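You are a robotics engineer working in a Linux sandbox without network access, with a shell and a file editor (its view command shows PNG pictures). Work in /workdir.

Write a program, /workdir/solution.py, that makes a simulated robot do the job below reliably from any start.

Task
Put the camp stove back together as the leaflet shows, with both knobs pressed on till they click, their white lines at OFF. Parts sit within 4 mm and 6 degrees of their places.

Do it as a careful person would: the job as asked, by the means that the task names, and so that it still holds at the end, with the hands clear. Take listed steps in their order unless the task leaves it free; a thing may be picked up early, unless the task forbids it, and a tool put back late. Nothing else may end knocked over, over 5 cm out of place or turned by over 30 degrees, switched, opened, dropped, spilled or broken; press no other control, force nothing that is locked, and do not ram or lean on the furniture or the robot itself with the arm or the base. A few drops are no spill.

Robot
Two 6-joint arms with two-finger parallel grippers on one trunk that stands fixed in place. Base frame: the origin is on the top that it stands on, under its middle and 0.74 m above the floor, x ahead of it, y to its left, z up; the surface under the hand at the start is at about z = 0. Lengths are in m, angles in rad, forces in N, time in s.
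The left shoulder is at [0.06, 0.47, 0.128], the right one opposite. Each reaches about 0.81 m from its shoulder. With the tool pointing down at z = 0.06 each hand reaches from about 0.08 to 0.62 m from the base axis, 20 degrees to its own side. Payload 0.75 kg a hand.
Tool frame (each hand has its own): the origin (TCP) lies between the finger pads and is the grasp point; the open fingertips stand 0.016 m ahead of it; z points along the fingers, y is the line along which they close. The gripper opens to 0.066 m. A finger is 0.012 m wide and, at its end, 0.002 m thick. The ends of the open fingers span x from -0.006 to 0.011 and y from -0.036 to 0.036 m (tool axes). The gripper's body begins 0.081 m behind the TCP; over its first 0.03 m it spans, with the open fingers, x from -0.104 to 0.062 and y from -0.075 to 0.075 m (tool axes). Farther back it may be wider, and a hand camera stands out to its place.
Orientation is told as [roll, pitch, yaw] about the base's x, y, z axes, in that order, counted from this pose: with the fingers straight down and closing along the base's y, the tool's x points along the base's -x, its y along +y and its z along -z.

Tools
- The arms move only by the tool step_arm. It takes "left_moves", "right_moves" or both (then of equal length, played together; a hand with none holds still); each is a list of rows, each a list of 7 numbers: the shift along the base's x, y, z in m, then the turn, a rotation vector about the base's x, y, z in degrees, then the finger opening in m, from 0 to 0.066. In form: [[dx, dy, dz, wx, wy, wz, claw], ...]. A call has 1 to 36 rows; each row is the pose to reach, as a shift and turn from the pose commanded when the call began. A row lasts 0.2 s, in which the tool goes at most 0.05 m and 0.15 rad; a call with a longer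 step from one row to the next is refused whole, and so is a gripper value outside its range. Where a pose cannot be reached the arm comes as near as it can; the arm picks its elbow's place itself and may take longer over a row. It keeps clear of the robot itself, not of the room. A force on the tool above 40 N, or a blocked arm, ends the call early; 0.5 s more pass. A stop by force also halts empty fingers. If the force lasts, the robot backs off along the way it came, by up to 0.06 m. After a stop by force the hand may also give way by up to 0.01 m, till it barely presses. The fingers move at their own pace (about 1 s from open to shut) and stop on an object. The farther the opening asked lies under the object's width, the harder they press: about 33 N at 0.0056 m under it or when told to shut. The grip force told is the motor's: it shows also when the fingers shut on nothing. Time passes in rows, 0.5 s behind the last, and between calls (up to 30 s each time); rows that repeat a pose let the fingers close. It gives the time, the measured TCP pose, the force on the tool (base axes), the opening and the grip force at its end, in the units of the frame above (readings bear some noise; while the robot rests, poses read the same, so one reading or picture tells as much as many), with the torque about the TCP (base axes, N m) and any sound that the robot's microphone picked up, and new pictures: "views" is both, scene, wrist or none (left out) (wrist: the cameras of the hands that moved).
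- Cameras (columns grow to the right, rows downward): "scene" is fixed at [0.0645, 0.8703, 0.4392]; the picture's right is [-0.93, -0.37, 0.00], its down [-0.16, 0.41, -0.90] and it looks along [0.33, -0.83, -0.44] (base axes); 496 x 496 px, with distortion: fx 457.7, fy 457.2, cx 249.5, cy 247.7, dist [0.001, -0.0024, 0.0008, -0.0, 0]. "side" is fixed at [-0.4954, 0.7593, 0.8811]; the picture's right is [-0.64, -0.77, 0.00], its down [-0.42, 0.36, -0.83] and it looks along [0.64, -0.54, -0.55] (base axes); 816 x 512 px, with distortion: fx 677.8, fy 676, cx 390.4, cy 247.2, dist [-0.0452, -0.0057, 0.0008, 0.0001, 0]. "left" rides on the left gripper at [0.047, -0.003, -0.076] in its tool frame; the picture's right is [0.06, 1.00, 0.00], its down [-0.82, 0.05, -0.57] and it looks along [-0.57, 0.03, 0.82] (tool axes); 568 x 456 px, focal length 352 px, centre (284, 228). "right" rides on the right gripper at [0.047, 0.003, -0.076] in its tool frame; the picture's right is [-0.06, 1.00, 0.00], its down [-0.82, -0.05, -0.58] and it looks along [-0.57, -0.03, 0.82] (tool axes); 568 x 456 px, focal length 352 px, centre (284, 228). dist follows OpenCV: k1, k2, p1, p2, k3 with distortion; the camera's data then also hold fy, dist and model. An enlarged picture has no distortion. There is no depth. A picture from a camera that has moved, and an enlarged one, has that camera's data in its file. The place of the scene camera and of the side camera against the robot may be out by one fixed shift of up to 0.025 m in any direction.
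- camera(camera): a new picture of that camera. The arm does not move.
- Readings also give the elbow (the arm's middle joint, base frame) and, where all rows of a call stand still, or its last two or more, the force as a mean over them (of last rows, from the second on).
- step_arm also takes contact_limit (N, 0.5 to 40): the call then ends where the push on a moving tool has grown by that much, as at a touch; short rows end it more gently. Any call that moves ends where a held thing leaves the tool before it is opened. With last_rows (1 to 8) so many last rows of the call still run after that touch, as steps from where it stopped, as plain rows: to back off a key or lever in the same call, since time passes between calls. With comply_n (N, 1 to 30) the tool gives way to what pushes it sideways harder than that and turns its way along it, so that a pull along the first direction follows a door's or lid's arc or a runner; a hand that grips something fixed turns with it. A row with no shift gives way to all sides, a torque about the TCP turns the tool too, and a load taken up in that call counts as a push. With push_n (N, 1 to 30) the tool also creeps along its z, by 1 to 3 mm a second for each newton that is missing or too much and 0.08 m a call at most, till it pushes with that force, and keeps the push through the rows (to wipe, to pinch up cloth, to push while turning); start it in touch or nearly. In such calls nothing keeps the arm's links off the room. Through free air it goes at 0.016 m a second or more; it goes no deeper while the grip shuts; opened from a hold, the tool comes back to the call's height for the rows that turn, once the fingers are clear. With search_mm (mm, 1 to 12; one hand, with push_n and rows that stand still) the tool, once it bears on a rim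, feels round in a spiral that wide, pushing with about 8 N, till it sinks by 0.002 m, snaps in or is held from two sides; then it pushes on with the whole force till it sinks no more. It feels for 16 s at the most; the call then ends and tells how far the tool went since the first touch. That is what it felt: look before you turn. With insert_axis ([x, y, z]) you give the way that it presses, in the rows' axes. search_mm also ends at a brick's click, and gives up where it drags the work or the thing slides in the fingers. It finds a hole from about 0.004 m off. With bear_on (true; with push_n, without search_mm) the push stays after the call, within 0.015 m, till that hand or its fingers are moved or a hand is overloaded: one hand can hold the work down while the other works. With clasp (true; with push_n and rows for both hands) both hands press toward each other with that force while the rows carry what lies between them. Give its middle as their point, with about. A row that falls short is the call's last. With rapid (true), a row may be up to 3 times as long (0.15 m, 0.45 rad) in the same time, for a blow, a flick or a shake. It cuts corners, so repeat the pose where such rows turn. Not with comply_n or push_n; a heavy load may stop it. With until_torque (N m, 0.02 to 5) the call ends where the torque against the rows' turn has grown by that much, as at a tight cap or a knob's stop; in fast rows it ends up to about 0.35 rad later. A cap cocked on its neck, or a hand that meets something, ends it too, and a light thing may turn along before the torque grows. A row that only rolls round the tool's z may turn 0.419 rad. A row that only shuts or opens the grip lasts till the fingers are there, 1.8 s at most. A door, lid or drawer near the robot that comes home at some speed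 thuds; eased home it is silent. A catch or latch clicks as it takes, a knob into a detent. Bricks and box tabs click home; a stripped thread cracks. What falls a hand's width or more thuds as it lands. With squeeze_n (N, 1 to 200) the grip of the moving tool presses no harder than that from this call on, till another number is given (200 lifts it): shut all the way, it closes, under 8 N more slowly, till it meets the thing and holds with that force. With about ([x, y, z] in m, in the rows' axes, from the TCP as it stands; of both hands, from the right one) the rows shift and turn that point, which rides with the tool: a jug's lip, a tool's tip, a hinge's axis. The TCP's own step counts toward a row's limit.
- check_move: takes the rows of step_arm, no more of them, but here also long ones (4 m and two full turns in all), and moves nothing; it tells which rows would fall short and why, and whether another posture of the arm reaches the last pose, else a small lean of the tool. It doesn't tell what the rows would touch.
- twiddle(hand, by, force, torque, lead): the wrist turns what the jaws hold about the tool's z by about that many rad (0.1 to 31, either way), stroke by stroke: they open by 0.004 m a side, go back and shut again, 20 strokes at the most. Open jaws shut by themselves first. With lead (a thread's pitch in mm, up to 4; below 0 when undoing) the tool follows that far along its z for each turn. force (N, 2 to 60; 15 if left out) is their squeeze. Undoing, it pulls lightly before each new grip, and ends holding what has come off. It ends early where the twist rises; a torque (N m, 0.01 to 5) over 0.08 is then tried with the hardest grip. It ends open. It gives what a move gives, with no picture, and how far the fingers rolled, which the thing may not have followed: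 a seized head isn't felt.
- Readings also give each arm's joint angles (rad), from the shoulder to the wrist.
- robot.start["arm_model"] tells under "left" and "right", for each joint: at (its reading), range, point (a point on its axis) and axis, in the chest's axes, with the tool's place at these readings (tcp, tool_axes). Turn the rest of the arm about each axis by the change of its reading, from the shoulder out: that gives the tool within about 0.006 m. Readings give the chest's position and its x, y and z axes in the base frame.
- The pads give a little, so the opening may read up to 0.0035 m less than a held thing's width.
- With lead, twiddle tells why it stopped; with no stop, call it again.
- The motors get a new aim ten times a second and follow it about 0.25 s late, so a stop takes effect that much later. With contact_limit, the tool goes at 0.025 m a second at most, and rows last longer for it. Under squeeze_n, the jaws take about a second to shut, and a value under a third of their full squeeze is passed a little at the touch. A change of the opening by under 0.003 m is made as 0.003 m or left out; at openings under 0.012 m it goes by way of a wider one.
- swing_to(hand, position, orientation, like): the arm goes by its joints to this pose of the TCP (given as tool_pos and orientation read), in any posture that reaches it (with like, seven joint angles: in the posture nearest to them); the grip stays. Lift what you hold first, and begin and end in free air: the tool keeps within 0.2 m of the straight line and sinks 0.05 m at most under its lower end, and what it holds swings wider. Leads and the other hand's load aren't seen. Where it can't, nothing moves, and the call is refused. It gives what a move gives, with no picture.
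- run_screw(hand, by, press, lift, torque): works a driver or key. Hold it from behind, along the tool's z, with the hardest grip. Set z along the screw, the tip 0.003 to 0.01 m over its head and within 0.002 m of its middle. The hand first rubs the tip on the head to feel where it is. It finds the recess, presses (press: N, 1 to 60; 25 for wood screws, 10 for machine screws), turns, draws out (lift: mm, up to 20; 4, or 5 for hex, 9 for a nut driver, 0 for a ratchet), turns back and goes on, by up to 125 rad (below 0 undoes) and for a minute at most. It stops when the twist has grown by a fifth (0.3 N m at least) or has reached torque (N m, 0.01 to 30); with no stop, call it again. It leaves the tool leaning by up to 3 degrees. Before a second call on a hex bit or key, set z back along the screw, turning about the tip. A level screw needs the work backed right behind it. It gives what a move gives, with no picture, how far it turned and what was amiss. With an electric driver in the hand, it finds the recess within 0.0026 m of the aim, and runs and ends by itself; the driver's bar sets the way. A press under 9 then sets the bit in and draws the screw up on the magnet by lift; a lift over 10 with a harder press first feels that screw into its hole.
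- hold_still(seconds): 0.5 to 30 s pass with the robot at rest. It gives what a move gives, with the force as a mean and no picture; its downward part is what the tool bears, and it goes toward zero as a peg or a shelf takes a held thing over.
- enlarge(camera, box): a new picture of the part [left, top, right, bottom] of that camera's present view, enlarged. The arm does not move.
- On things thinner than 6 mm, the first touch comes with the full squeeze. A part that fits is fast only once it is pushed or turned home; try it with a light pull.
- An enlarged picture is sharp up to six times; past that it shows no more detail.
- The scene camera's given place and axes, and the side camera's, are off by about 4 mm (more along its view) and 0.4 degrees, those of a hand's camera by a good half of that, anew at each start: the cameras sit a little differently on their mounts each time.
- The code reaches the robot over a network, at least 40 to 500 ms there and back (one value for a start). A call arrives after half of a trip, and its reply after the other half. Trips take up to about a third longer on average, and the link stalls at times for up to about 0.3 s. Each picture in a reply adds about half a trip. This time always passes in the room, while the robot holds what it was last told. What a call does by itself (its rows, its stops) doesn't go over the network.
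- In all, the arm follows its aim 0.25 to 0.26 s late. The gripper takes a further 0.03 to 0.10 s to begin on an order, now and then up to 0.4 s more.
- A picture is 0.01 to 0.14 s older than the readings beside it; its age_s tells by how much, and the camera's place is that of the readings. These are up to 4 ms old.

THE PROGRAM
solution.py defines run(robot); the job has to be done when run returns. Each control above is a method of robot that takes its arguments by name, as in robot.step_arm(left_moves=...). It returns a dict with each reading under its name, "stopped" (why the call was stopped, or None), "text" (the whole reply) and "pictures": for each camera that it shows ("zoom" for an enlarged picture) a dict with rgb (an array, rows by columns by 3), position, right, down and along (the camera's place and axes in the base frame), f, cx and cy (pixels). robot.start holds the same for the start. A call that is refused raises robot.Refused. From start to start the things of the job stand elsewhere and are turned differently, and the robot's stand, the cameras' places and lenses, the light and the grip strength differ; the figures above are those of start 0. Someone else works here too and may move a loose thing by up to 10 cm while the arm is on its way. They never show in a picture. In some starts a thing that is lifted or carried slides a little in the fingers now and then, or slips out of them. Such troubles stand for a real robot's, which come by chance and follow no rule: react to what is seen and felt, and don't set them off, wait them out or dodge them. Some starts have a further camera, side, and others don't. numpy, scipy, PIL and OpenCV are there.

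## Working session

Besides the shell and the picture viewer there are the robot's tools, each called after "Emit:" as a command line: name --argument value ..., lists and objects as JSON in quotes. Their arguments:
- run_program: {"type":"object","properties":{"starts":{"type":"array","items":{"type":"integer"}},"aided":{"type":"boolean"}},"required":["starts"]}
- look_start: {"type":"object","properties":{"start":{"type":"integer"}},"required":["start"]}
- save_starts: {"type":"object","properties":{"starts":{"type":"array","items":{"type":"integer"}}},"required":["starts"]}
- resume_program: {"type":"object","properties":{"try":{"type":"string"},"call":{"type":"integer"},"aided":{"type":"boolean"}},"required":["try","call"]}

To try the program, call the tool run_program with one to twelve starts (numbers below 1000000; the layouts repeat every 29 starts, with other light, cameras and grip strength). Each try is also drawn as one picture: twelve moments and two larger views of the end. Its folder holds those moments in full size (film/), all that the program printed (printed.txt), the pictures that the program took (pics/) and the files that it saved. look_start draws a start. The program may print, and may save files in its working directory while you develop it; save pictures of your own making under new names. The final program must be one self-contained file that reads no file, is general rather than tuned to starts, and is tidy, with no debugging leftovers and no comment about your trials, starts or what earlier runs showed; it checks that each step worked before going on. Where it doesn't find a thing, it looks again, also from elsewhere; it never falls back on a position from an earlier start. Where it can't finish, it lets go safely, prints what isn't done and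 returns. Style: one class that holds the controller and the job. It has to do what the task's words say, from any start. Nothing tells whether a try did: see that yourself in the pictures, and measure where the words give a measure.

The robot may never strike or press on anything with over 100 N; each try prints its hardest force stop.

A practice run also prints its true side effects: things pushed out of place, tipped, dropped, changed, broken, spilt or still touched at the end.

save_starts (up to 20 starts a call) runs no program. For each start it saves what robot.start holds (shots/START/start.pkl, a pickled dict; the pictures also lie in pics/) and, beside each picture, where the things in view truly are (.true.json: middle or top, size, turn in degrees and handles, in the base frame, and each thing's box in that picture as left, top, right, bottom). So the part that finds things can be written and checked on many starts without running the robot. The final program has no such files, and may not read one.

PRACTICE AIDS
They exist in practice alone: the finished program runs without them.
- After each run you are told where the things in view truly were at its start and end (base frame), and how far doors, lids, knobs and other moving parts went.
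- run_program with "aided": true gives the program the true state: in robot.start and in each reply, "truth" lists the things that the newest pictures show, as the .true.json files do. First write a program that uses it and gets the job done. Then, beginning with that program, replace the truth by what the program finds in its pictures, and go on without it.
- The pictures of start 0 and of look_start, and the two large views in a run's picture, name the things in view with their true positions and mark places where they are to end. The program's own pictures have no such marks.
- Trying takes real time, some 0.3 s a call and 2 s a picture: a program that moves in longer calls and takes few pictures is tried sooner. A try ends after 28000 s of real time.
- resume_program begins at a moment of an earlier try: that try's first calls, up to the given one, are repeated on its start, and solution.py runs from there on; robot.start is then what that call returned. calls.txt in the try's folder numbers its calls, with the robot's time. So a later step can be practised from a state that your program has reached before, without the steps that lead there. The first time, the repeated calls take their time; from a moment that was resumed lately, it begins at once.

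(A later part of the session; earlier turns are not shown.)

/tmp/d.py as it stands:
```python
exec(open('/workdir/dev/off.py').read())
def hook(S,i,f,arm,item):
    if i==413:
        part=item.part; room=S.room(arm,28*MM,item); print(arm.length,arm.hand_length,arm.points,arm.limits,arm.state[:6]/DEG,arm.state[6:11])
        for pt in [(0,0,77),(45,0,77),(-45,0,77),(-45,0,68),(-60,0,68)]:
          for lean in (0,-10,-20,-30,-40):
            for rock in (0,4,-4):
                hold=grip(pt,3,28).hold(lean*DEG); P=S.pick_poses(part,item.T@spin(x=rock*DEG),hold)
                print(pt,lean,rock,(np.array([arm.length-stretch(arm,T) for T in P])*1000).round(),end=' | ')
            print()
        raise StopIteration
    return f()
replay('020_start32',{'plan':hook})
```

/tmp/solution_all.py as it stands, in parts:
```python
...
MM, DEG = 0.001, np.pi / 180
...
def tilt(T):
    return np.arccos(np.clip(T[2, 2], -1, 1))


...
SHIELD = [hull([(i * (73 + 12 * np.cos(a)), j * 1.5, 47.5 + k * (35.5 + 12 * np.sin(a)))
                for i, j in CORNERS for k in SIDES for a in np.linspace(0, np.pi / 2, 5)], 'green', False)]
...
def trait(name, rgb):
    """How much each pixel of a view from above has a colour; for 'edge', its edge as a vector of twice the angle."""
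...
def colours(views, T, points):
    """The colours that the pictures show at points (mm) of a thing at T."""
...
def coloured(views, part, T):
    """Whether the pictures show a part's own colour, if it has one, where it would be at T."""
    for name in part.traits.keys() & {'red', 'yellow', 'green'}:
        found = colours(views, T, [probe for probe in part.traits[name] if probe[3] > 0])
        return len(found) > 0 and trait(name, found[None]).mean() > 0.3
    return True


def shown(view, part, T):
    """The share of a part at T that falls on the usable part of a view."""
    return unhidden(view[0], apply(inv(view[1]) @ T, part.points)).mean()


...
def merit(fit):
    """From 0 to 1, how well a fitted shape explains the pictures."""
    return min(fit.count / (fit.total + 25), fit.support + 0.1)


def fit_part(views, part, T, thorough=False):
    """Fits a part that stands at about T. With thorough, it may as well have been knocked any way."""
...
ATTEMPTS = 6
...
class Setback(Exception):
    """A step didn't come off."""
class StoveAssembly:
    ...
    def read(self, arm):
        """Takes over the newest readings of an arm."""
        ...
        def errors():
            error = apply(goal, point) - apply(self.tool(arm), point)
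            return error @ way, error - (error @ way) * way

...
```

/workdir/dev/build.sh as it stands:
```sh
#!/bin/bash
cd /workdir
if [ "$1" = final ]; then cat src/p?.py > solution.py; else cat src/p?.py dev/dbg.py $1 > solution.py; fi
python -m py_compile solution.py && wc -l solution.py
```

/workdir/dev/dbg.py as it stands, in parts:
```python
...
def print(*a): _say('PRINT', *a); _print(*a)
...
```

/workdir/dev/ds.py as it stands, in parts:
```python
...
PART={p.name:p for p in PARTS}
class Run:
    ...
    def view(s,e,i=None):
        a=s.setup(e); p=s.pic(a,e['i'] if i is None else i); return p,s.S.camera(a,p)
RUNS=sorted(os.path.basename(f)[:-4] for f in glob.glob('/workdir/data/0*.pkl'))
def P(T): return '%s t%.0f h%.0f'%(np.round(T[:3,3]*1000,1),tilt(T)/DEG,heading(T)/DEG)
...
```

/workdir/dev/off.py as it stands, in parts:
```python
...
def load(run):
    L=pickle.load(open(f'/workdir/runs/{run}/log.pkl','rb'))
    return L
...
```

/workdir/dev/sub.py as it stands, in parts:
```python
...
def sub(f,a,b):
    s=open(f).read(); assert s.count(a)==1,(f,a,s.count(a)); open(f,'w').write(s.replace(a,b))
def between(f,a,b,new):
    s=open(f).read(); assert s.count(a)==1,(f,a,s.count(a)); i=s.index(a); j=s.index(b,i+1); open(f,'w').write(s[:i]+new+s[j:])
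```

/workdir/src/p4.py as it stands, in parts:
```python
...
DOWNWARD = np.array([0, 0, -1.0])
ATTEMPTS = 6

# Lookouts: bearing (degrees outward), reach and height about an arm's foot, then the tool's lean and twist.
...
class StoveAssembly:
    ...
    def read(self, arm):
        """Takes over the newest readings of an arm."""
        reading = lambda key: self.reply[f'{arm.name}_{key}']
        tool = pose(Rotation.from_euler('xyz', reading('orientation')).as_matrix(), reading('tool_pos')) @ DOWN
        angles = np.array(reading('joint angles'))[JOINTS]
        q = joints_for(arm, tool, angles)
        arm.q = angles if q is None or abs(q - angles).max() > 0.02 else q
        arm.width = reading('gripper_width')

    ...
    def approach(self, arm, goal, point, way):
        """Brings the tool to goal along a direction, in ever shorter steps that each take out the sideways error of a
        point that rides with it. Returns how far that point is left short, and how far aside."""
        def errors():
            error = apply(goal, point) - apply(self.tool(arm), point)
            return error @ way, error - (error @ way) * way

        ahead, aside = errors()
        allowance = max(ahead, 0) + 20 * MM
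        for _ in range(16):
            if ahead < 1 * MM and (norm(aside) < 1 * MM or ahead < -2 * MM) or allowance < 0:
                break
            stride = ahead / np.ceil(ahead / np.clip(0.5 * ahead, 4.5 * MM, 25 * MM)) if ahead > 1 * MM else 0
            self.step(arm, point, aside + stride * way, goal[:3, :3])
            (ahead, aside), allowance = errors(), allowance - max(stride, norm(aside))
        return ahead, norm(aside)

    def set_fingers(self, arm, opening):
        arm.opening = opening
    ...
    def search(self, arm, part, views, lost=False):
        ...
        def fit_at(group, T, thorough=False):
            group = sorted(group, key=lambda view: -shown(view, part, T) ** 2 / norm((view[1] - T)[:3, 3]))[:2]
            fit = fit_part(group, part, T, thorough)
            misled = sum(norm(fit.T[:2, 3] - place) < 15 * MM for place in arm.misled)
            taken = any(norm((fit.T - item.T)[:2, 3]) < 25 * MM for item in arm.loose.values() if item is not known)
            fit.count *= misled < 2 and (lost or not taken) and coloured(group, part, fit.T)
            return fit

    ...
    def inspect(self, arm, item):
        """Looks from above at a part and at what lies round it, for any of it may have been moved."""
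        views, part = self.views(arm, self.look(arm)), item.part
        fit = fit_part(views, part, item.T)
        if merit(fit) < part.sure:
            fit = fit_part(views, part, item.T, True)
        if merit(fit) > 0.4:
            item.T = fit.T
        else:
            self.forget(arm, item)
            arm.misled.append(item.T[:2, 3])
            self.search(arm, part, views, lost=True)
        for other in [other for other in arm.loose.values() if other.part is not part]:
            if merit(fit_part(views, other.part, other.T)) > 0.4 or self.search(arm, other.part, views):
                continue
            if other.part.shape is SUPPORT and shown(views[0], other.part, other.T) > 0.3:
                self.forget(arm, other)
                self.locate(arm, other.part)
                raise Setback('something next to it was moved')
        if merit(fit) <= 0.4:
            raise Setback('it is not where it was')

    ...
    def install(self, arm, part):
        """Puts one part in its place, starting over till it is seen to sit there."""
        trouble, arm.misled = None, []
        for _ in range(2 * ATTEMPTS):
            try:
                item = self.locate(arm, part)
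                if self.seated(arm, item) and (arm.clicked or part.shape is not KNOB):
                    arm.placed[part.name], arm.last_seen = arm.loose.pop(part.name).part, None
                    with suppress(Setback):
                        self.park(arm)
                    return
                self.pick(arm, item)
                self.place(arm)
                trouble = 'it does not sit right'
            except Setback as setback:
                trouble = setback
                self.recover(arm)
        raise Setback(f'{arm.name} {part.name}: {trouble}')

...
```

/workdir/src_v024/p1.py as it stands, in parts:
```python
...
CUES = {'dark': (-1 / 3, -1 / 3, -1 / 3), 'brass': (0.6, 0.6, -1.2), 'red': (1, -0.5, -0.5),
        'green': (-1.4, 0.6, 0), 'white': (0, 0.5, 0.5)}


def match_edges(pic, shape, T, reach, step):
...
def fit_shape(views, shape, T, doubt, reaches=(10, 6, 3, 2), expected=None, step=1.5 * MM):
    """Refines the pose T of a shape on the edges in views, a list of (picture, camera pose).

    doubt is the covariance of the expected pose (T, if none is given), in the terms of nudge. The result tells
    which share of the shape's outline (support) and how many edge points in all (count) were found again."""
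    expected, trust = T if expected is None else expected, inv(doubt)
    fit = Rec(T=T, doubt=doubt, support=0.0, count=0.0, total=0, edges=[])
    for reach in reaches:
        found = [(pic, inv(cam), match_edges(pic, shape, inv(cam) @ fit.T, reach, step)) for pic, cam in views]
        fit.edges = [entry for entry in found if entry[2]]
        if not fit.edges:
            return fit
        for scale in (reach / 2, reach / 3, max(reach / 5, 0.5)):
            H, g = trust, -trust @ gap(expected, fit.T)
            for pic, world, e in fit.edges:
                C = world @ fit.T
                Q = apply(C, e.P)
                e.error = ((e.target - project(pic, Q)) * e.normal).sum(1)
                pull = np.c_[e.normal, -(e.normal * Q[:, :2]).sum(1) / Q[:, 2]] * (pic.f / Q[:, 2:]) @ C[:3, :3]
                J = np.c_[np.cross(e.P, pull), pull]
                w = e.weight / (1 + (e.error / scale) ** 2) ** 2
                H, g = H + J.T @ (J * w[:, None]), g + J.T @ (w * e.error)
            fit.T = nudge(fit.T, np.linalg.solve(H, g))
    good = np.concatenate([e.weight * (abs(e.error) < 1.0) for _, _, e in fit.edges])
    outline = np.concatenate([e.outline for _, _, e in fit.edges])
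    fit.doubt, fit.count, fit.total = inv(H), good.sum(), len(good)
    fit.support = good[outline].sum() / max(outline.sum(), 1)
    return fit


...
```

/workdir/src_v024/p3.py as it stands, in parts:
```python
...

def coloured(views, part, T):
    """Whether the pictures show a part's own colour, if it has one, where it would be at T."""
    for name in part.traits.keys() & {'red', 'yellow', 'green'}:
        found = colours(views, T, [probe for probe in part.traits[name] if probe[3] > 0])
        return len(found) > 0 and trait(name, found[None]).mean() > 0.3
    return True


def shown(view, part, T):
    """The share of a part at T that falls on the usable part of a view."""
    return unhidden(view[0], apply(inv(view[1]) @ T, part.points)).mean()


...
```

```bash
cd /workdir && cat src/p2.py; cat dev/dbg.py; cat dev/t/neg.py dev/t/neg2.py
```

```text
# ---------------------------------------------------------------- the stove, its parts and the hand (sizes in mm)

PLATE_HEIGHT, BOARD_HEIGHT = 60 * MM, 8 * MM
BURNER, SPINDLE, SLOT, LEG = (25, 98), (-98, 98), (16.7, 194), 66
REST = (-94, 46)  # a free spot on the plate
SIDES = (1, -1)
CORNERS = [(i, j) for i in SIDES for j in SIDES]

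SOCKETS = [lathe([(5.2, 0), (5.2, 4), (6.8, 5.7), (8.4, 5.7), (8.4, 0)],
                 (BURNER[0] + i * LEG, s * BURNER[1] + j * LEG), 'dark', False) for s in SIDES for i, j in CORNERS]
JETS = [lathe([(0, 22), (4.8, 22), (6, 19), (6, 10)], (BURNER[0], s * BURNER[1]), 'brass', False) for s in SIDES]
SPINDLES = [lathe([(0, 12), (3.2, 12), (4, 10.5), (4, 0)], (SPINDLE[0], s * SPINDLE[1]), 'brass', False) for s in SIDES]
BOSSES = [lathe([(6, 10), (14.5, 10), (16, 6), (16, 0)], (BURNER[0], s * BURNER[1]), 'any', False) for s in SIDES]
POSTS = [block((SLOT[0] + i * 74, SLOT[0] + i * 88.4), (j * SLOT[1] - 5.2, j * SLOT[1] + 5.2), (0, 35), 'any', False)
         for i, j in CORNERS]
STOVE = SOCKETS + JETS + SPINDLES + BOSSES + POSTS

DRIP_RING = [lathe([(17, 0), (17, 1.9), (55.4, 4.6), (58.3, 18), (60, 18), (56.6, 3), (17, 0)], cue='any')]
BASE = [lathe([(6.7, 0), (6.7, 10.1), (8, 12.6), (18.7, 12.6), (18.7, 18), (19.7, 19), (24, 19), (24, 0), (6.7, 0)],
              cue='any')]
FLAME_RING = [lathe([(13.9, 0), (13.7, 16), (14.7, 17), (26.4, 17), (27, 16.2), (27, 6.2), (18, 6), (16.9, 0), (13.9, 0)],
                    cue='brass')]
DISC = [lathe([(0, 15), (26.5, 15), (28.5, 12.65), (28.5, 6.15), (13, 6), (12, 0), (0, 0)], cue='dark')]
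SUPPORT = ([lathe([(0, 58), (3.75, 58), (3.75, 3), (2, 0), (0, 0)], (i * LEG, j * LEG), 'dark', False) for i, j in CORNERS]
           + [block((-LEG, LEG), (y - 2.9, y + 2.9), z, 'dark', False)
              for y, z in ((-LEG, (45.5, 58)), (LEG, (45.5, 58)), (0, (55.4, 68)))]
           + [block((x - 2.9, x + 2.9), (-LEG, LEG), z, 'dark', False)
              for x, z in ((-LEG, (45.5, 58)), (LEG, (45.5, 58)), (0, (55.4, 68)))])
KNOB = [lathe([(0, 13), (17.9, 13), (17.9, 0), (0, 0)], cue='red'),
        hull([(i * x, j * y, z) for i, j in CORNERS for x, y, z in ((16.7, 5.6, 12), (16.7, 5.6, 22), (14.7, 3.6, 25))],
             'red', False),
        block((1.75, 16), (-1.75, 1.75), (24.8, 25.2), 'white')]
SHIELD = [hull([(i * (73 + 12 * np.cos(a)), j * 1.5, 47.5 + k * (35.5 + 12 * np.sin(a)))
                for i, j in CORNERS for k in SIDES for a in np.linspace(0, np.pi / 2, 5)], 'green', False)]

PAD = np.array([3, 0, 13]) * MM  # where the fingertips bear on what they hold
BLADE = [(8, 0, 16), (-1.7, 0, 16), (8, 2.5, 16), (-1.7, 2.5, 16),
         (21.6, 6.7, -50), (-25.7, 6.7, -50), (24.6, 20.7, -50), (-25.7, 20.7, -50)]


def fingers(opening):
    """The two blades and their two roots in the tool's frame."""
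    half = opening / MM / 2
    return ([hull([(x, s * (half + y), z) for x, y, z in BLADE], 'dark', False) for s in SIDES]
            + [block((-25.7, 26), (s * (half + 4.5), s * (half + 42)), (-68, -45)) for s in SIDES])


def hand(opening):
    """The fingers, the gripper's body, its bracket, its camera and the wrist."""
    return fingers(opening) + [block((-30, 30), (-75, 75), (-111, -60)), block((-104, -30), (-25, 25), (-160, -95)),
                               block((30, 62), (-22, 22), (-90, -66)), block((-30, 30), (-30, 30), (-220, -111))]


# What stands round the work, in the stove's frame: the walls, the stove's body and the leaflet.
WALLS = [block((380, 900), (-900, 900), (-100, 900)), block((-900, 900), (-900, -605), (-100, 900))]
FIXTURES = WALLS + [block((-130, 130), (-210, 210), (-60, 0)),
                    hull([(x, s * 228, z) for s in SIDES for x, z in ((145, -60), (295, 210), (360, 210), (360, -60))])]
FOOT = [hull([(r * np.cos(a), r * np.sin(a), z) for a in np.arange(12) * np.pi / 6 for z in (-20, top)])
        for r, top in ((118, 75), (95, 130), (75, 200))]


def cloud(shape):
    return np.vstack([np.vstack([s.corners, sharp_edges(s, 8 * MM)[:, :3]]) if s.profile is None else s.corners for s in shape])


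def distance(shape, points):
    """About how far the nearest of the points lies outside a shape of convex solids (below 0: inside)."""
    return min((s.planes[:, :3] @ points.T + s.planes[:, 3:]).max(0).min() for s in shape) if len(points) else np.inf


# ---------------------------------------------------------------- kinematics

JOINTS = [0, 1, 3, 4, 5, 6]
WAIST_LIMIT = 1.37  # beyond this the arm meets the trunk
WRIST_LIMIT = 0.2  # the wrist doesn't pass through the straight


def chain(arm, q):
    """The tool's pose at the joint angles q, with each joint's axis and a point on it."""
    rot, pos, axes, points = np.eye(3), np.zeros(3), [], []
    for axis, point, angle in zip(arm.axes, arm.points, q - arm.zero):
        axes.append(rot @ axis)
        points.append(rot @ point + pos)
        rot = rot @ turn(axis * angle)
        pos = points[-1] - rot @ point
    return pose(rot, pos) @ arm.home, np.array(axes), np.array(points)


def joints_for(arm, T, q):
    """The joint angles next to q at which the tool reads as T; None if there are none."""
    for _ in range(30):
        now, axes, points = chain(arm, q)
        error = np.r_[T[:3, 3] - now[:3, 3], cv2.Rodrigues(T[:3, :3] @ now[:3, :3].T)[0].ravel()]
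        if abs(error).max() < 2e-5:
            return q
        J = np.c_[np.cross(axes, now[:3, 3] - points), axes].T
        move = np.linalg.solve(J.T @ J + 1e-5 * np.eye(6), J.T @ error)
        q = q + move * min(1, 0.6 / abs(move).max())
    return None


# What is estimated for each arm: 6 joint offsets, sag of shoulder and elbow, tilt and height of the stand,
# turn and shift of the hand, and the stove's x, y and heading.
STATE_DOUBT = np.r_[np.array([1.2, 1.2, 1.2, 3, 3, 3]) * DEG, 0.02, 0.02, 0.1 * DEG, 0.1 * DEG, 4 * MM,
                    [0.3 * DEG] * 3, [0.7 * MM] * 3, 0.1, 0.1, 5 * DEG]
STATE_DRIFT = np.r_[[0.01 * DEG] * 6, [0] * 5, [0.02 * DEG] * 3, [0.05 * MM] * 3, 0.05 * MM, 0.05 * MM, 0.01 * DEG]
HAND, PLACE = slice(11, 17), slice(17, 20)


def joint_errors(arm, q, x):
    T, _, points = chain(arm, q)
    return x[:6] + np.r_[0, x[6:8] * (norm(T[:2, 3] - points[1:3, :2], axis=1) - 0.35), 0, 0, 0]


def stand(x):
    return pose(turn((x[8], x[9], 0)), (0, 0, x[10]))


def true_tool(arm, q, state=None):
    """Where the tool really is when the joints read q."""
    x = arm.state if state is None else state
    return nudge(stand(x) @ chain(arm, q + joint_errors(arm, q, x))[0], x[HAND])


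def stretch(arm, T):
    """How far the wrist is from the shoulder with the tool at T."""
    return norm(T[:3, 3] - arm.hand_length * T[:3, 2] - arm.points[1])


def elbow_corner(arm, T):
    """The far corner of the upper arm with the tool at T."""
    reach = T[:3, 3] - arm.hand_length * T[:3, 2] - arm.points[1]
    angle = np.arctan2(reach[2], norm(reach[:2])) + np.arccos(min(norm(reach) / arm.length, 1)) + 11.3 * DEG
    return arm.points[1] + 0.3 * np.r_[np.cos(angle) * unit(reach[:2]), np.sin(angle)]


def aim(arm, T, q=None):
    """The joint readings that really put the tool at T, elbow up; None if the arm can't get there."""
    if stretch(arm, T) > arm.length - 2 * MM:
        return None
    if q is None:
        wrist = T[:2, 3] - arm.hand_length * T[:2, 2] - arm.points[0, :2]
        swing = np.angle((wrist @ (1, 1j)) / ((arm.points[4, :2] - arm.points[0, :2]) @ (1, 1j)))
        q = np.array([arm.zero[0] + swing * arm.axes[0, 2], 0, 1.4, 0, 1.6, 0])
        q[5] = heading(inv(chain(arm, q)[0]) @ T) * np.sign(arm.axes[5] @ arm.home[:3, 2])
    q = joints_for(arm, inv(stand(arm.state)) @ T @ inv(nudge(np.eye(4), arm.state[HAND])), q)
    if q is None:
        return None
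    q = q - joint_errors(arm, q, arm.state)
    return q if ((q > arm.limits[0] + 0.06) & (q < arm.limits[1] - 0.06)).all() else None


def stove_pose(state):
    x, y, angle = state[PLACE]
    return shift(x, y, PLATE_HEIGHT) @ spin(z=angle)


def dark_spots(pic):
    """Pixels of the small dark things in a picture."""
    grey = pic.smooth.max(2)
    around = cv2.morphologyEx(grey, cv2.MORPH_CLOSE, np.ones((35, 35)))
    _, _, boxes, _ = cv2.connectedComponentsWithStats(((grey < 0.6 * around) & (pic.hidden == 0)).astype(np.uint8))
    return np.array([(x + w / 2, y + h / 2) for x, y, w, h, area in boxes[1:]
                     if 40 < area < 2000 and 0.5 < w / h < 2 and area > 0.35 * w * h]).reshape(-1, 2)


def stove_guesses(pic, cam):
    """Camera-frame poses of the stove at which its sockets fall on dark spots of the picture, the best first."""
    pixels = dark_spots(pic)
    sockets = np.array([s.at + (0, 0, 4 * MM) for s in SOCKETS])
    spots, marks = on_level(pic, cam, pixels, PLATE_HEIGHT)[:, :2] @ (1, 1j), sockets[:, :2] @ (1, 1j)
    matches = {}
    for a, b in zip(*np.triu_indices(len(spots), 1)):
        for i, j in zip(*np.nonzero(1 - np.eye(len(marks)))):
            scale = (spots[b] - spots[a]) / (marks[j] - marks[i])
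            if abs(scale - 1) < 0.25:
                miss = abs((spots[a] + scale * (marks - marks[i]))[:, None] - spots)
                pairs = tuple((k, miss[k].argmin()) for k in np.flatnonzero(miss.min(1) < 12 * MM))
                if len(pairs) > 2:
                    origin = spots[a] - scale * marks[i]
                    matches[pairs] = shift(origin.real, origin.imag, PLATE_HEIGHT) @ spin(z=np.angle(scale))
    guesses = []
    for pairs in sorted(matches, key=len, reverse=True)[:8]:
        k, m = np.array(pairs).T
        start = inv(cam) @ matches[pairs]
        errors = lambda x: np.r_[(project(pic, apply(nudge(start, x), sockets[k])) - pixels[m]).ravel(),
                                 x[:3] / (4 * DEG), x[3:] / (20 * MM)]
        guesses.append(nudge(start, least_squares(errors, np.zeros(6), loss='soft_l1', x_scale=0.01).x))
    return guesses


# ======== development only ========
import pickle as _pk, time as _tm, traceback as _tb
np.set_printoptions(suppress=True, linewidth=200, precision=1)
_out = []
_print = print
def _say(*a): _out.append(' '.join(map(str, a)))
def print(*a): _say('PRINT', *a); _print(*a)
def _g(x): return 'rot%s pos%s' % (np.round(x[:3] / DEG, 1), np.round(x[3:] / MM, 1))
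class _Logged:
    def __init__(s, robot):
        s._r, s.start, s.Refused, s.log = robot, robot.start, robot.Refused, []
        s._add('start', {}, robot.start)
    def _add(s, name, k, r):
        r = dict(r)
        if 'pictures' in r:
            r['pictures'] = {c: {**p, 'rgb': cv2.imencode('.png', p['rgb'], [cv2.IMWRITE_PNG_COMPRESSION, 1])[1]} for c, p in r['pictures'].items()}
        s.log.append((name, k, r))
    def __getattr__(s, name):
        def call(**k):
            try: r = getattr(s._r, name)(**k)
            except s.Refused as e:
                s.log.append((name, k, {'refused': str(e)})); _say('REFUSED', name, e); raise
            s._add(name, k, r)
            odd = {a: b for a, b in r.items() if a not in s.start and not any(w in a for w in ('allow a turn', 'mean', 'hardest press', 'stops so far'))}
            if name != 'check_move' and (odd or r.get('stopped')): _say('   #%d' % (len(s.log) - 1), name, r.get('stopped'), odd)
            return r
        return call
def _trace(name, show):
    f = getattr(StoveAssembly, name, None)
    if f is None: return
    def g(self, *a, **k):
        try: r = f(self, *a, **k)
        except Setback as e:
            _say('#%d' % (len(self.robot.log) - 1), name, 'SETBACK', e); raise
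        try: text = show(self, r, *a, **k)
        except Exception as e: text = 'trace failed %r' % e
        if text: _say('#%d t%.0f' % (len(self.robot.log) - 1, self.reply['time_s']), name, text)
        return r
    setattr(StoveAssembly, name, g)
_fits = []
_fs = fit_shape
def fit_shape(*a, **k):
    f = _fs(*a, **k); _fits.append(f); del _fits[:-12]; return f
def _p(T): return '%s tilt %.0f head %.0f' % (np.round(T[:3, 3] / MM, 1), tilt(T) / DEG, heading(T) / DEG)
StoveAssembly.note = lambda s, t, x, *a: _say('#%d' % (len(s.robot.log) - 1), t, _g(x), *[round(float(b), 2) for b in a])
_trace('find_stove', lambda s, r, arm, pic: '' if r else '%s failed' % arm.name)
_trace('calibrate', lambda s, r: '%s' % [(a.sightings, a.state[PLACE] * 1000) for a in s.arms])
_trace('search', lambda s, r, arm, part, *a, **k: (r or k.get('lost') or part.name not in arm.loose) and '%s %s %s' % (arm.name, part.name, r and _p(arm.loose[part.name].T)))
_trace('inspect', lambda s, r, arm, item: _p(item.T))
_last = []
_fp = fit_part
def fit_part(*a, **k):
    f = _fp(*a, **k); _last[:] = [f]; return f
_trace('refit', lambda s, r, arm, item, *a: 'm%.2f %s' % (merit(_last[0]), _p(item.T)))
_trace('plan', lambda s, r, arm, item: '%s %s w%.0f lean %.0f pick %.0f place %.0f' % (arm.name, item.part.name, r.style.width / MM, np.arctan2(r.hold[2, 0], -r.hold[2, 2]) / DEG, heading(item.T @ r.stance @ r.hold @ DOWN) / DEG, heading(r.target @ r.hold @ DOWN) / DEG) + ' ROCK' * int(tilt(r.stance) > .01) + ('' if r.style.firm else ' REST tip %.0f' % (tilt(r.target) / DEG)))
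_trace('measure_held', lambda s, r, arm, w: '%s seen%s m%.2f w%.1f %s off %s' % (r, ''.join(_seen[-len(w):]), merit(_fits[-1]), arm.width / MM, _g(gap(DOWN, arm.held.T)), _g(gap(s.seat(arm, arm.held.part) @ arm.held.plan.target, s.tool(arm) @ arm.held.T))))
_seen = []
_trace('sight_stove', lambda s, r, arm, pic: '' if _seen.append('-+'[int(r)]) or r or _fits[-1].total < 25 else '%s no: n %.0f/%d' % (arm.name, _fits[-1].count, _fits[-1].total))
_trace('approach', lambda s, r, *a, **k: 'short %.1f aside %.1f' % (r[0] / MM, r[1] / MM))
_trace('insert', lambda s, r, *a: '' if r else 'FAILED')
for _n in ('pick', 'place', 'locate', 'put_back', 'set_down', 'let_go', 'park', 'survey'): _trace(_n, lambda *a, **k: '')
_trace('install', lambda s, r, arm, part: 'DONE %s %s' % (arm.name, part.name))
def _job(robot): StoveAssembly(robot).run()
def run(robot):
    robot = _Logged(robot)
    try: _job(robot)
    except Exception: _print(_tb.format_exc()); _say(_tb.format_exc())
    finally:
        _pk.dump(robot.log, open('log.pkl', 'wb')); open('trace.txt', 'w').write('\n'.join(_out) + '\n')
exec(open('/workdir/dev/ds.py').read())
rng=np.random.default_rng(0)
def feats(v,part,f):
    if not f.edges: return None
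    e=f.edges[0][2]; good=e.weight*(abs(e.error)<1); k=e.outline
    n=e.normal[k]; g=good[k]
    sect=min(((n@(np.cos(a),np.sin(a))>.6)*g).sum()/((n@(np.cos(a),np.sin(a))>.6).sum()+3) for a in np.arange(8)*np.pi/4) if k.any() else 0
    return dict(m=float(merit(f)),n=float(f.count),tot=f.total,s=float(f.support),low=apply(f.T,part.points)[:,2].min()*1000,t=tilt(f.T)/DEG,col=coloured([v],part,f.T),sect=float(sect),shown=shown(v,part,f.T),T=f.T)
rows=[]
for run in sys.argv[1:]:
    R=Run(run)
    for e in R.E:
        if e['what']!='inspect' or 'after' not in e or (e['i'],e['arm']) not in R.looks: continue
        part=PART[e['part']]; v=R.view(R.looks[e['i'],e['arm']])
        if run[:3]=='023':
            if tilt(e['after'])>.7 and part.small:
                f=fit_part([v],part,e['after'])
                rows.append((2,run,e['i'],part.name,feats(v,part,f)))
            continue
        if tilt(e['after'])>.7: continue
        rows.append((1,run,e['i'],part.name,feats(v,part,fit_part([v],part,e['before']))))
        for k in range(2):
            for _ in range(30):
                a=rng.uniform(0,6.28); T=shift(*rng.uniform(.05,.08)*np.array([np.cos(a),np.sin(a)]))@e['after']
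                if shown(v,part,T)>.7*shown(v,part,e['after']): break
            f=fit_part([v],part,T)
            rows.append((0,run,e['i'],part.name,feats(v,part,f),norm((f.T-e['after'])[:2,3])*1000,'plain'))
            if merit(f)<part.sure:
                f=fit_part([v],part,T,True)
                rows.append((0,run,e['i'],part.name,feats(v,part,f),norm((f.T-e['after'])[:2,3])*1000,'thorough'))
pickle.dump(rows,open('/tmp/neg_%s.pkl'%sys.argv[1],'wb'))
import pickle,numpy as np
rows=sum((pickle.load(open(f'/tmp/neg_024_start{s}.pkl','rb')) for s in (30,44)),[])
F=lambda f:'m%.2f n%d/%d s%.2f low%.0f t%.0f col%d sect%.2f sh%.2f'%tuple(f[k] for k in('m','n','tot','s','low','t','col','sect','shown'))
for name in dict.fromkeys(r[3] for r in rows):
    R=[r for r in rows if r[3]==name and r[4]]
    pos=[r[4] for r in R if r[0]==1]; print('==',name,len(pos),'pos min/med',{k:np.round(np.percentile([p[k] for p in pos],[0,10,50]),2).tolist() for k in('m','low','sect','shown')},'col',np.mean([p['col'] for p in pos]))
    for r in R:
        if r[0]==2: print('    OVER',r[1][3:],r[2],F(r[4]))
    neg=[r for r in R if r[0]==0 and r[5]>12]; bad=[r for r in neg if r[4]['m']>.4]
    print('  negatives',len(neg),'passing',len(bad))
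    for r in sorted(bad,key=lambda r:-r[4]['m'])[:14]: print('    ',r[1][3:],r[2],r[6],'d%.0f'%r[5],F(r[4]))
```

```bash
cd /workdir && grep -n "SETBACK" runs/024_start44/trace.txt | head; cat dev/calls.py | head -30; cat dev/sub.py
```

```text
46:#77 approach SETBACK stopped in row 1 (left hand): the force on the tool passed its limit at 64 N (the readings are from after the stop); the commanded pose is now the measured one
47:#77 pick SETBACK stopped in row 1 (left hand): the force on the tool passed its limit at 64 N (the readings are from after the stop); the commanded pose is now the measured one
53:#91 pick SETBACK the fingers missed it
57:#99 refit SETBACK it is not where it was
58:#99 pick SETBACK it is not where it was
188:#398 pick SETBACK it slipped out of the fingers
"""calls.py RUN A B: commanded and measured motion per call"""
import sys,pickle,numpy as np
np.set_printoptions(suppress=True,linewidth=220,precision=1)
L=pickle.load(open(f'/workdir/runs/{sys.argv[1]}/log.pkl','rb'))
for i in range(int(sys.argv[2]),min(int(sys.argv[3])+1,len(L))):
    n,k,r=L[i]
    for h in('left','right'):
        if h+'_moves' in k and 'refused' not in r:
            m=np.array(k[h+'_moves']); p=np.array(r[h+'_tool_pos'])*1000; p0=np.array(next(x[2] for x in L[i-1::-1] if 'refused' not in x[2])[h+'_tool_pos'])*1000
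            print(i,h[0],'n%d'%len(m),'cmd',m[-1,:3]*1000,m[-1,3:6],'o%.0f'%(m[-1,6]*1000),'moved',p-p0,'at',p,'F',np.array(r[h+'_contact_force']),'w%.1f'%(r[h+'_gripper_width']*1000),{a:b for a,b in k.items() if 'moves' not in a and b!='none'} or '',r.get('heard',''))
p1,p2,p3,p4=['/workdir/src/p%d.py'%k for k in (1,2,3,4)]
def sub(f,a,b):
    s=open(f).read(); assert s.count(a)==1,(f,a,s.count(a)); open(f,'w').write(s.replace(a,b))
def between(f,a,b,new):
    s=open(f).read(); assert s.count(a)==1,(f,a,s.count(a)); i=s.index(a); j=s.index(b,i+1); open(f,'w').write(s[:i]+new+s[j:])
```

```bash
cd /workdir && python dev/calls.py 024_start44 66 80; python - <<'E'
import pickle,glob,numpy as np
# force against the direction of travel in single-row steps, over all of run 024
rows=[]
for f in sorted(glob.glob('/workdir/runs/024_*/log.pkl')):
    L=pickle.load(open(f,'rb'))
    for i,(n,k,r) in enumerate(L):
        if n!='step_arm' or 'refused' in r or 'push_n' in k: continue
        for h in('left','right'):
            m=k.get(h+'_moves')
            if m and len(m)==1 and np.linalg.norm(m[0][:3])>0.002:
                rows.append((r[h+'_contact_force'][2],np.linalg.norm(r[h+'_contact_force']),f[14:25],i,h))
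z=np.array([r[0] for r in rows]); print(len(z),np.percentile(z,[1,50,90,99,99.9]))
for r in sorted(rows,reverse=True)[:20]: print(r)
E
```

```text
66 r n2 cmd [-0.9 -0.2 39.9] [-0. -0. -0.] o66 moved [ 0.5  0.1 39.8] at [ 429.4 -235.9  153.4] F [-2.3 -1.2 -6. ] w66.0  
67 r n1 cmd [0. 0. 0.] [ 0.  0. -0.] o66 moved [-0.1  0.   0.6] at [ 429.3 -235.9  154. ] F [-1.4  0.1 -4.7] w66.0 {'views': 'wrist'} 
68 r n5 cmd [ -63.9 -113.1   43.2] [-0.3  0.3 -7.8] o66 moved [ -58.8 -109.    54.9] at [ 370.5 -344.9  208.9] F [8.7 4.2 2.2] w66.0  
69 l n6 cmd [-160.1   20.6 -121.1] [ 3.4 -0.1  9.8] o66 moved [-159.2   21.3 -116.8] at [205.6 357.4 100.5] F [ 5.6 -3.5  0.9] w66.0  
70 l n1 cmd [0. 0. 0.] [-0.  0.  0.] o66 moved [-1.2  0.4 -0.5] at [204.4 357.8 100. ] F [ 5.6 -3.1  1.6] w66.0 {'views': 'wrist'} 
71 l n3 cmd [ 24.2  -1.1 -21.7] [-2.4 11.5 13.5] o66 moved [ 20.9   0.1 -20.7] at [225.3 357.9  79.3] F [-5.2  3.  -1.7] w66.0  
72 l n1 cmd [0. 0. 0.] [0. 0. 0.] o66 moved [0.5 0.2 0.1] at [225.8 358.1  79.4] F [-6.2  2.  -1.8] w66.0 {'views': 'wrist'} 
73 l n2 cmd [ 12.6   3.6 -27.1] [-0.8  8.4  0.3] o66 moved [ 11.9   3.3 -26.6] at [237.7 361.4  52.8] F [-7.   1.5 -1. ] w66.0  
74 l n1 cmd [ -7.9  -0.7 -22.5] [ 1.5  2.3 -0.7] o66 moved [ -3.4  -1.7 -19. ] at [234.3 359.7  33.8] F [1.8 0.1 3.6] w66.0  
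75 l n1 cmd [-2.8  0.9 -7.7] [-0.2 -2.2  0.9] o66 moved [-3.   0.5 -7.3] at [231.3 360.2  26.5] F [ 4.8 -0.4 16.2] w65.3  
76 l n1 cmd [-1.5  1.1 -5.9] [ 0.  -0.8  0.1] o66 moved [-0.1 -0.3 -1. ] at [231.2 359.9  25.5] F [ 0.   4.8 38.1] w64.7  
77 l n1 cmd [-2.6  2.  -7.3] [0.8 0.6 0.6] o66 moved [0.3 0.3 0.3] at [231.5 360.2  25.8] F [-0.3  3.9 10.1] w65.3  
78 l n1 cmd [0. 0. 0.] [-0. -0.  0.] o66 moved [0.1 0.1 0.1] at [231.6 360.3  25.9] F [0.  1.6 5.3] w65.3  
79 l n3 cmd [13.1 -0.7 40.8] [-0.6 -1.2 -0.2] o66 moved [ 9.2 -0.9 34.6] at [240.8 359.4  60.5] F [-0.9  0.  -5.1] w66.0  
80 l n2 cmd [-1.6  0.2 40.4] [-0.3  0.1 -0.5] o66 moved [-0.3  0.5 39.4] at [240.5 359.9  99.9] F [ 0.5  0.  -6.2] w66.0  
2064 [-4.8     1.7     4.4     8.937  16.1937]
(38.1, np.float64(38.40117185711915), '024_start44', 76, 'left')
(20.9, np.float64(20.94134666156883), '024_start56', 147, 'right')
(16.2, np.float64(16.900887550658396), '024_start44', 75, 'left')
(16.1, np.float64(16.248692255070868), '024_start56', 145, 'right')
(14.7, np.float64(16.142800252744255), '024_start38', 307, 'right')
(14.6, np.float64(15.008664164408502), '024_start56', 146, 'right')
(12.4, np.float64(13.737903770226374), '024_start30', 352, 'right')
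(11.8, np.float64(12.210241602851273), '024_start54', 56, 'left')
(11.7, np.float64(13.05296901091855), '024_start54', 323, 'left')
(11.7, np.float64(11.990829829498873), '024_start44', 161, 'right')
(11.4, np.float64(14.6574213284602), '024_start54', 145, 'right')
(11.2, np.float64(16.716758058906038), '024_start30', 348, 'right')
(10.7, np.float64(12.953377937819926), '024_start38', 400, 'right')
(10.7, np.float64(11.388590782006348), '024_start34', 249, 'right')
(10.4, np.float64(13.445073447177595), '024_start55', 366, 'right')
(10.2, np.float64(15.313066316058322), '024_start40', 224, 'right')
(10.1, np.float64(10.830974102083339), '024_start44', 77, 'left')
(9.5, np.float64(15.267612779999368), '024_start30', 41, 'left')
(9.5, np.float64(9.554580053565934), '024_start44', 483, 'right')
(9.1, np.float64(16.718253497300488), '024_start30', 101, 'left')
```

```bash
cd /workdir && python - <<'E'
exec(open('/workdir/dev/sub.py').read())
between(p3,'def coloured(views, part, T):','def shown(', '''def credible(views, part, fit):
    """Whether a fitted part has its own colour, if any, and, if it seems to lie over, shows its outline on all sides."""
    for name in part.traits.keys() & {'red', 'yellow', 'green'}:
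        found = colours(views, fit.T, [probe for probe in part.traits[name] if probe[3] > 0])
        if not len(found) or trait(name, found[None]).mean() <= 0.3:
            return False
    return tilt(fit.T) < 30 * DEG or fit.least_support > 0.1


''')
sub(p1,'''    which share of the shape's outline (support) and how many edge points in all (count) were found again."""''',
'''    how many edge points were found again (count), and which share of the shape's outline: in all (support) and on
    its worst side (least_support)."""''')
sub(p1,"support=0.0, count=0.0,","support=0.0, least_support=0.0, count=0.0,")
sub(p1,'''    fit.support = good[outline].sum() / max(outline.sum(), 1)
''','''    facing = np.vstack([e.normal for _, _, e in fit.edges])[outline] @ COMPASS > 0.6
    fit.support = good[outline].sum() / max(outline.sum(), 1)
    fit.least_support = (good[outline] @ facing / (facing.sum(0) + 3)).min()
''')
sub(p1,'''        'green': (-1.4, 0.6, 0), 'white': (0, 0.5, 0.5)}
''','''        'green': (-1.4, 0.6, 0), 'white': (0, 0.5, 0.5)}
COMPASS = np.array([(np.cos(a), np.sin(a)) for a in np.arange(8) * np.pi / 4]).T
''')
sub(p4,"and coloured(group, part, fit.T)","and credible(group, part, fit)")
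sub(p4,'''        if merit(fit) > 0.4:
            item.T = fit.T
        else:
            self.forget''','''        there = merit(fit) > (0.55 if part.shape is SHIELD else 0.4) and credible(views, part, fit)
        if there:
            item.T = fit.T
        else:
            self.forget''')
sub(p4,'''        if merit(fit) <= 0.4:
            raise Setback('it is not where it was')''','''        if not there:
            raise Setback('it is not where it was')''')
sub(p4,"        arm.width = reading('gripper_width')","        arm.width, arm.force = reading('gripper_width'), np.array(reading('contact_force'))")
sub(p4,'''            (ahead, aside), allowance = errors(), allowance - max(stride, norm(aside))
''','''            (ahead, aside), allowance = errors(), allowance - max(stride, norm(aside))
            if -arm.force @ way > BLOCKED:
                break
''')
sub(p4,"ATTEMPTS = 6\n","BLOCKED = 20  # the push at which the hand has surely met something, N\nATTEMPTS = 12\n")
sub(p4,"range(2 * ATTEMPTS)","range(ATTEMPTS)")
E
grep -n "coloured" -r src dev/*.py | head; dev/build.sh; cat dev/ds.py | head -60
```

```text
src/p1.py:177:    With coarse, a coloured solid gives only those edges that stand against the background."""
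1552 solution.py
exec(open('/workdir/dev/off.py').read())
PART={p.name:p for p in PARTS}
class Run:
    def __init__(s,run):
        s.run=run; s.L=load(run); s.E=pickle.load(open(f'/workdir/data/{run}.pkl','rb'))
        s.S=StoveAssembly(Rec(start=dec(s.L[0][2]))); s.arms={a.name:a for a in s.S.arms}
        s.looks={(e['i'],e['arm']):e for e in s.E if e['what']=='look'}
    def setup(s,e):
        a=s.arms[e['arm']]; a.state,a.doubt,a.mount,a.sightings=e['state'].copy(),e['doubt'].copy(),e['mount'],3
        a.loose={n:Rec(part=PART[n],T=T.copy(),pictures=[]) for n,T in e['loose'].items()}; a.misled=[]; a.last_seen=e.get('last')
        for b,names in zip(s.S.arms,e['placed']): b.placed={n:PART[n] for n in names}
        return a
    def pic(s,a,i):
        s.S.reply=dec(s.L[i][2]); s.S.read(a); return s.S.picture(a)
    def view(s,e,i=None):
        a=s.setup(e); p=s.pic(a,e['i'] if i is None else i); return p,s.S.camera(a,p)
RUNS=sorted(os.path.basename(f)[:-4] for f in glob.glob('/workdir/data/0*.pkl'))
def P(T): return '%s t%.0f h%.0f'%(np.round(T[:3,3]*1000,1),tilt(T)/DEG,heading(T)/DEG)
def crop(pic,fit,T,cam,part,half=90,zoom=2):
    im=draw(pic,fit); u,v=project(pic,apply(inv(cam)@T,(0,0,part.height/2))).round().astype(int)
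    im=np.pad(im,((half+300,half+300),(half+300,half+300),(0,0))); u,v=np.clip([u,v],-299,[567+299,455+299])+300
    return cv2.resize(im[v:v+2*half,u:u+2*half],None,fx=zoom,fy=zoom,interpolation=cv2.INTER_NEAREST)
```

```bash
cd /workdir && cat > dev/t/cred.py <<'E'
exec(open('/workdir/dev/ds.py').read())
import collections
stat=collections.defaultdict(list)
for run in RUNS[int(sys.argv[1])::2]:
    if run[:3] not in ('021','022','023','024'): continue
    R=Run(run)
    for e in R.E:
        if e['what']!='inspect' or 'after' not in e or (e['i'],e['arm']) not in R.looks: continue
        part=PART[e['part']]; v=R.view(R.looks[e['i'],e['arm']])
        f=fit_part([v],part,e['before'])
        if merit(f)<part.sure: f=fit_part([v],part,e['before'],True)
        ok=merit(f)>(0.55 if part.shape is SHIELD else .4) and credible([v],part,f)
        stat[part.name].append(merit(f))
        if not ok or tilt(f.T)>.5: print(run,e['i'],part.name,'ok' if ok else 'REJ','m%.2f'%merit(f),'least%.2f'%f.least_support,P(f.T),'was',P(e['after']))
for k,v in stat.items(): print(k,len(v),np.round(np.percentile(v,[0,5,50]),2))
E
(python dev/t/cred.py 0 > /tmp/c0.txt 2>&1 &  python dev/t/cred.py 1 > /tmp/c1.txt 2>&1; wait); cat /tmp/c0.txt /tmp/c1.txt
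```

```text
022_start0 176 burner base ok m0.73 least0.73 [298.7 -48.9  81.7] t90 h12 was [298.7 -48.9  81.7] t90 h12
022_start0 563 knob ok m0.67 least0.62 [540.8 394.8  20.2] t180 h125 was [540.8 394.8  20.2] t180 h125
023_start0 119 burner base ok m0.66 least0.69 [278.8 -28.5  81.2] t90 h-92 was [278.8 -28.5  81.2] t90 h-92
023_start0 261 flame ring ok m0.71 least0.72 [276.4  10.3  74.2] t180 h20 was [276.4  10.3  74.2] t180 h20
023_start0 380 burner disc ok m0.69 least0.70 [285.1   5.7  74.3] t180 h138 was [285.1   5.7  74.3] t180 h138
023_start0 466 burner disc ok m0.80 least0.68 [275.6 -86.8  75.1] t179 h-36 was [275.6 -86.8  75.1] t179 h-36
023_start0 609 knob ok m0.54 least0.15 [308.1 -24.2  84.7] t88 h133 was [308.1 -24.2  84.7] t88 h133
023_start0 690 knob ok m0.62 least0.42 [296.6 -58.7  77.6] t89 h118 was [296.6 -58.7  77.6] t89 h118
023_start0 699 knob ok m0.75 least0.71 [304.9 -49.7  78. ] t90 h-88 was [304.9 -49.7  78. ] t90 h-88
drip ring 17 [0.4  0.47 0.71]
burner base 25 [0.55 0.57 0.69]
flame ring 20 [0.66 0.67 0.73]
burner disc 24 [0.59 0.63 0.71]
pan support 14 [0.78 0.8  0.86]
knob 29 [0.54 0.62 0.74]
wind shield 10 [0.79 0.79 0.79]
022_start2 75 burner base ok m0.58 least0.62 [170.  355.6   0. ] t134 h17 was [170.  355.6   0. ] t134 h17
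022_start2 161 burner base ok m0.75 least0.74 [288.4 -45.1  81.2] t90 h59 was [288.4 -45.1  81.2] t90 h59
022_start2 364 burner disc ok m0.80 least0.77 [307.9  -5.3  75.7] t179 h-39 was [307.9  -5.2  75.6] t179 h-37
022_start2 388 burner disc ok m0.78 least0.70 [306.7  -3.2  73.3] t179 h-53 was [306.6  -3.2  73. ] t179 h-86
022_start2 413 burner disc ok m0.76 least0.68 [307.4  -3.1  73.2] t179 h-37 was [307.4  -3.1  73. ] t179 h-49
022_start2 438 burner disc ok m0.76 least0.69 [309.4  -5.6  73.5] t179 h-21 was [309.4  -5.6  73.3] t179 h-53
022_start2 631 knob ok m0.63 least0.55 [312.8 -14.1 102.4] t140 h-126 was [312.8 -14.1 102.4] t140 h-126
022_start2 639 knob ok m0.57 least0.46 [313.  -15.2 102.2] t141 h-135 was [313.  -15.2 102.2] t141 h-135
022_start2 647 knob ok m0.61 least0.49 [311.4 -13.5 104.8] t143 h-162 was [311.4 -13.5 104.8] t143 h-162
022_start2 674 knob ok m0.71 least0.64 [ 492.1 -521.3   19.5] t175 h15 was [ 492.1 -521.3   19.5] t175 h15
023_start2 112 burner base REJ m0.54 least0.00 [261.9 227.3  20.2] t117 h53 was [261.9 227.3  20.2] t117 h53
023_start2 127 burner base REJ m0.41 least0.00 [260.5 229.9  24.8] t114 h123 was [260.5 229.9  24.8] t114 h123
023_start2 141 burner base REJ m0.53 least0.00 [225.1 226.8  12.2] t71 h61 was [225.1 226.8  12.2] t71 h61
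023_start2 152 burner base ok m0.55 least0.40 [293.8 382.   40.4] t179 h-31 was [293.8 382.   40.4] t179 h-31
023_start2 199 burner base ok m0.64 least0.42 [278.7 -42.7  94.5] t104 h-104 was [278.7 -42.7  94.5] t104 h-104
023_start2 222 burner base ok m0.68 least0.51 [269.2 -83.1  72.8] t39 h-4 was [269.2 -83.1  72.8] t39 h-4
023_start2 285 flame ring ok m0.73 least0.71 [295.5  14.7  73.6] t179 h-159 was [295.5  14.7  73.6] t179 h-159
023_start2 497 flame ring ok m0.62 least0.60 [276.4 -50.4  97.2] t106 h-102 was [276.4 -50.4  97.2] t106 h-102
023_start2 521 flame ring ok m0.71 least0.67 [268.2 -83.6  70. ] t36 h-1 was [268.2 -83.6  70. ] t36 h-1
023_start2 589 burner disc ok m0.76 least0.55 [298.6   8.2  72.8] t179 h103 was [298.6   8.2  72.8] t179 h103
023_start2 606 burner disc ok m0.77 least0.72 [298.1   7.5  72.5] t179 h154 was [298.1   7.5  72.5] t179 h154
023_start2 820 knob ok m0.64 least0.42 [302.8   4.3  85.3] t179 h80 was [302.8   4.3  85.3] t179 h80
023_start2 840 knob ok m0.54 least0.38 [301.8   1.1  74.9] t89 h-127 was [301.8   1.1  74.9] t89 h-127
023_start2 848 knob ok m0.56 least0.40 [301.7   1.2  75.1] t89 h54 was [301.7   1.2  75.1] t89 h54
024_start44 70 burner base REJ m0.53 least0.00 [206.  373.    7.8] t67 h1 was [206.  373.    7.8] t67 h1
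024_start44 83 burner base REJ m0.51 least0.00 [207.8 383.3  -0.2] t91 h30 was [207.8 383.3  -0.2] t91 h30
024_start44 97 burner base REJ m0.53 least0.00 [208.4 368.5  -3.7] t83 h117 was [208.4 368.5  -3.7] t83 h117
drip ring 14 [0.42 0.43 0.74]
burner base 33 [0.41 0.5  0.69]
flame ring 29 [0.62 0.66 0.75]
burner disc 25 [0.62 0.63 0.72]
pan support 14 [0.52 0.57 0.86]
knob 31 [0.54 0.56 0.73]
wind shield 11 [0.69 0.73 0.79]
```

```bash
cd /workdir && python - <<'E'
import pickle,numpy as np
rows=sum((pickle.load(open(f'/tmp/neg_024_start{s}.pkl','rb')) for s in (30,44)),[])
for name in dict.fromkeys(r[3] for r in rows):
    R=[r for r in rows if r[3]==name and r[4]]
    print(name,'neg',np.round(sorted([r[4]['m'] for r in R if r[0]==0 and r[5]>12 and r[6]=='plain'])[-8:],2),'pos',np.round(sorted([r[4]['m'] for r in R if r[0]==1])[:8],2))
E
for r in runs/02[0-4]_*; do awk -v r=$r '/ plan /{p=$5" "$6} / refit m/{print substr($4,2), r, $1, p}' $r/trace.txt; done | sort -n | grep -v shield | head -20
for r in runs/02[0-4]_*; do awk -v r=$r '/ plan /{p=$5" "$6} / refit m/{print substr($4,2), r, $1, p}' $r/trace.txt; done | sort -n | grep  shield | head -8
```

```text
drip ring neg [0.08 0.08 0.08 0.1  0.1  0.11 0.13 0.14] pos [0.21 0.4  0.42 0.44 0.45 0.45 0.48 0.6 ]
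burner base neg [0.19 0.26 0.27 0.28 0.38 0.39 0.4  0.49] pos [0.46 0.53 0.55 0.56 0.59 0.6  0.61 0.63]
flame ring neg [0.08 0.09 0.1  0.1  0.11 0.13 0.14 0.28] pos [0.65 0.66 0.67 0.68 0.68 0.69 0.69 0.7 ]
burner disc neg [0.14 0.14 0.15 0.15 0.16 0.17 0.2  0.24] pos [0.62 0.62 0.63 0.64 0.65 0.68 0.68 0.69]
pan support neg [0.35 0.35 0.36 0.37 0.4  0.51 0.52 0.56] pos [0.59 0.78 0.8  0.81 0.82 0.83 0.84 0.85]
knob neg [0.15 0.16 0.17 0.19 0.21 0.22 0.25 0.27] pos [0.62 0.66 0.68 0.7  0.7  0.7  0.71 0.71]
wind shield neg [0.34 0.35 0.35 0.39 0.41 0.43 0.44 0.45] pos [0.21 0.69 0.78 0.78 0.78 0.79 0.79 0.79]
0.23 runs/023_start2 #428 flame ring
0.25 runs/023_start2 #155 burner base
0.25 runs/023_start2 #309 flame ring
0.27 runs/023_start2 #357 flame ring
0.28 runs/023_start2 #398 flame ring
0.28 runs/023_start2 #471 flame ring
0.29 runs/023_start2 #842 knob w36
0.29 runs/023_start2 #850 knob w36
0.34 runs/023_start0 #286 flame ring
0.34 runs/023_start2 #252 flame ring
0.38 runs/023_start2 #333 flame ring
0.39 runs/023_start0 #238 flame ring
0.40 runs/023_start0 #693 knob w36
0.41 runs/023_start2 #129 burner base
0.42 runs/020_start37 #44 drip ring
0.42 runs/023_start0 #121 burner base
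0.42 runs/023_start2 #114 burner base
0.42 runs/023_start2 #523 flame ring
0.43 runs/023_start0 #320 flame ring
0.43 runs/023_start2 #287 flame ring
0.25 runs/024_start44 #393 wind shield
0.43 runs/021_start42 #551 wind shield
0.49 runs/021_start38 #604 wind shield
0.50 runs/020_start39 #445 wind shield
0.51 runs/024_start34 #446 wind shield
0.52 runs/021_start47 #407 wind shield
0.52 runs/021_start53 #421 wind shield
0.54 runs/020_start39 #448 wind shield
```

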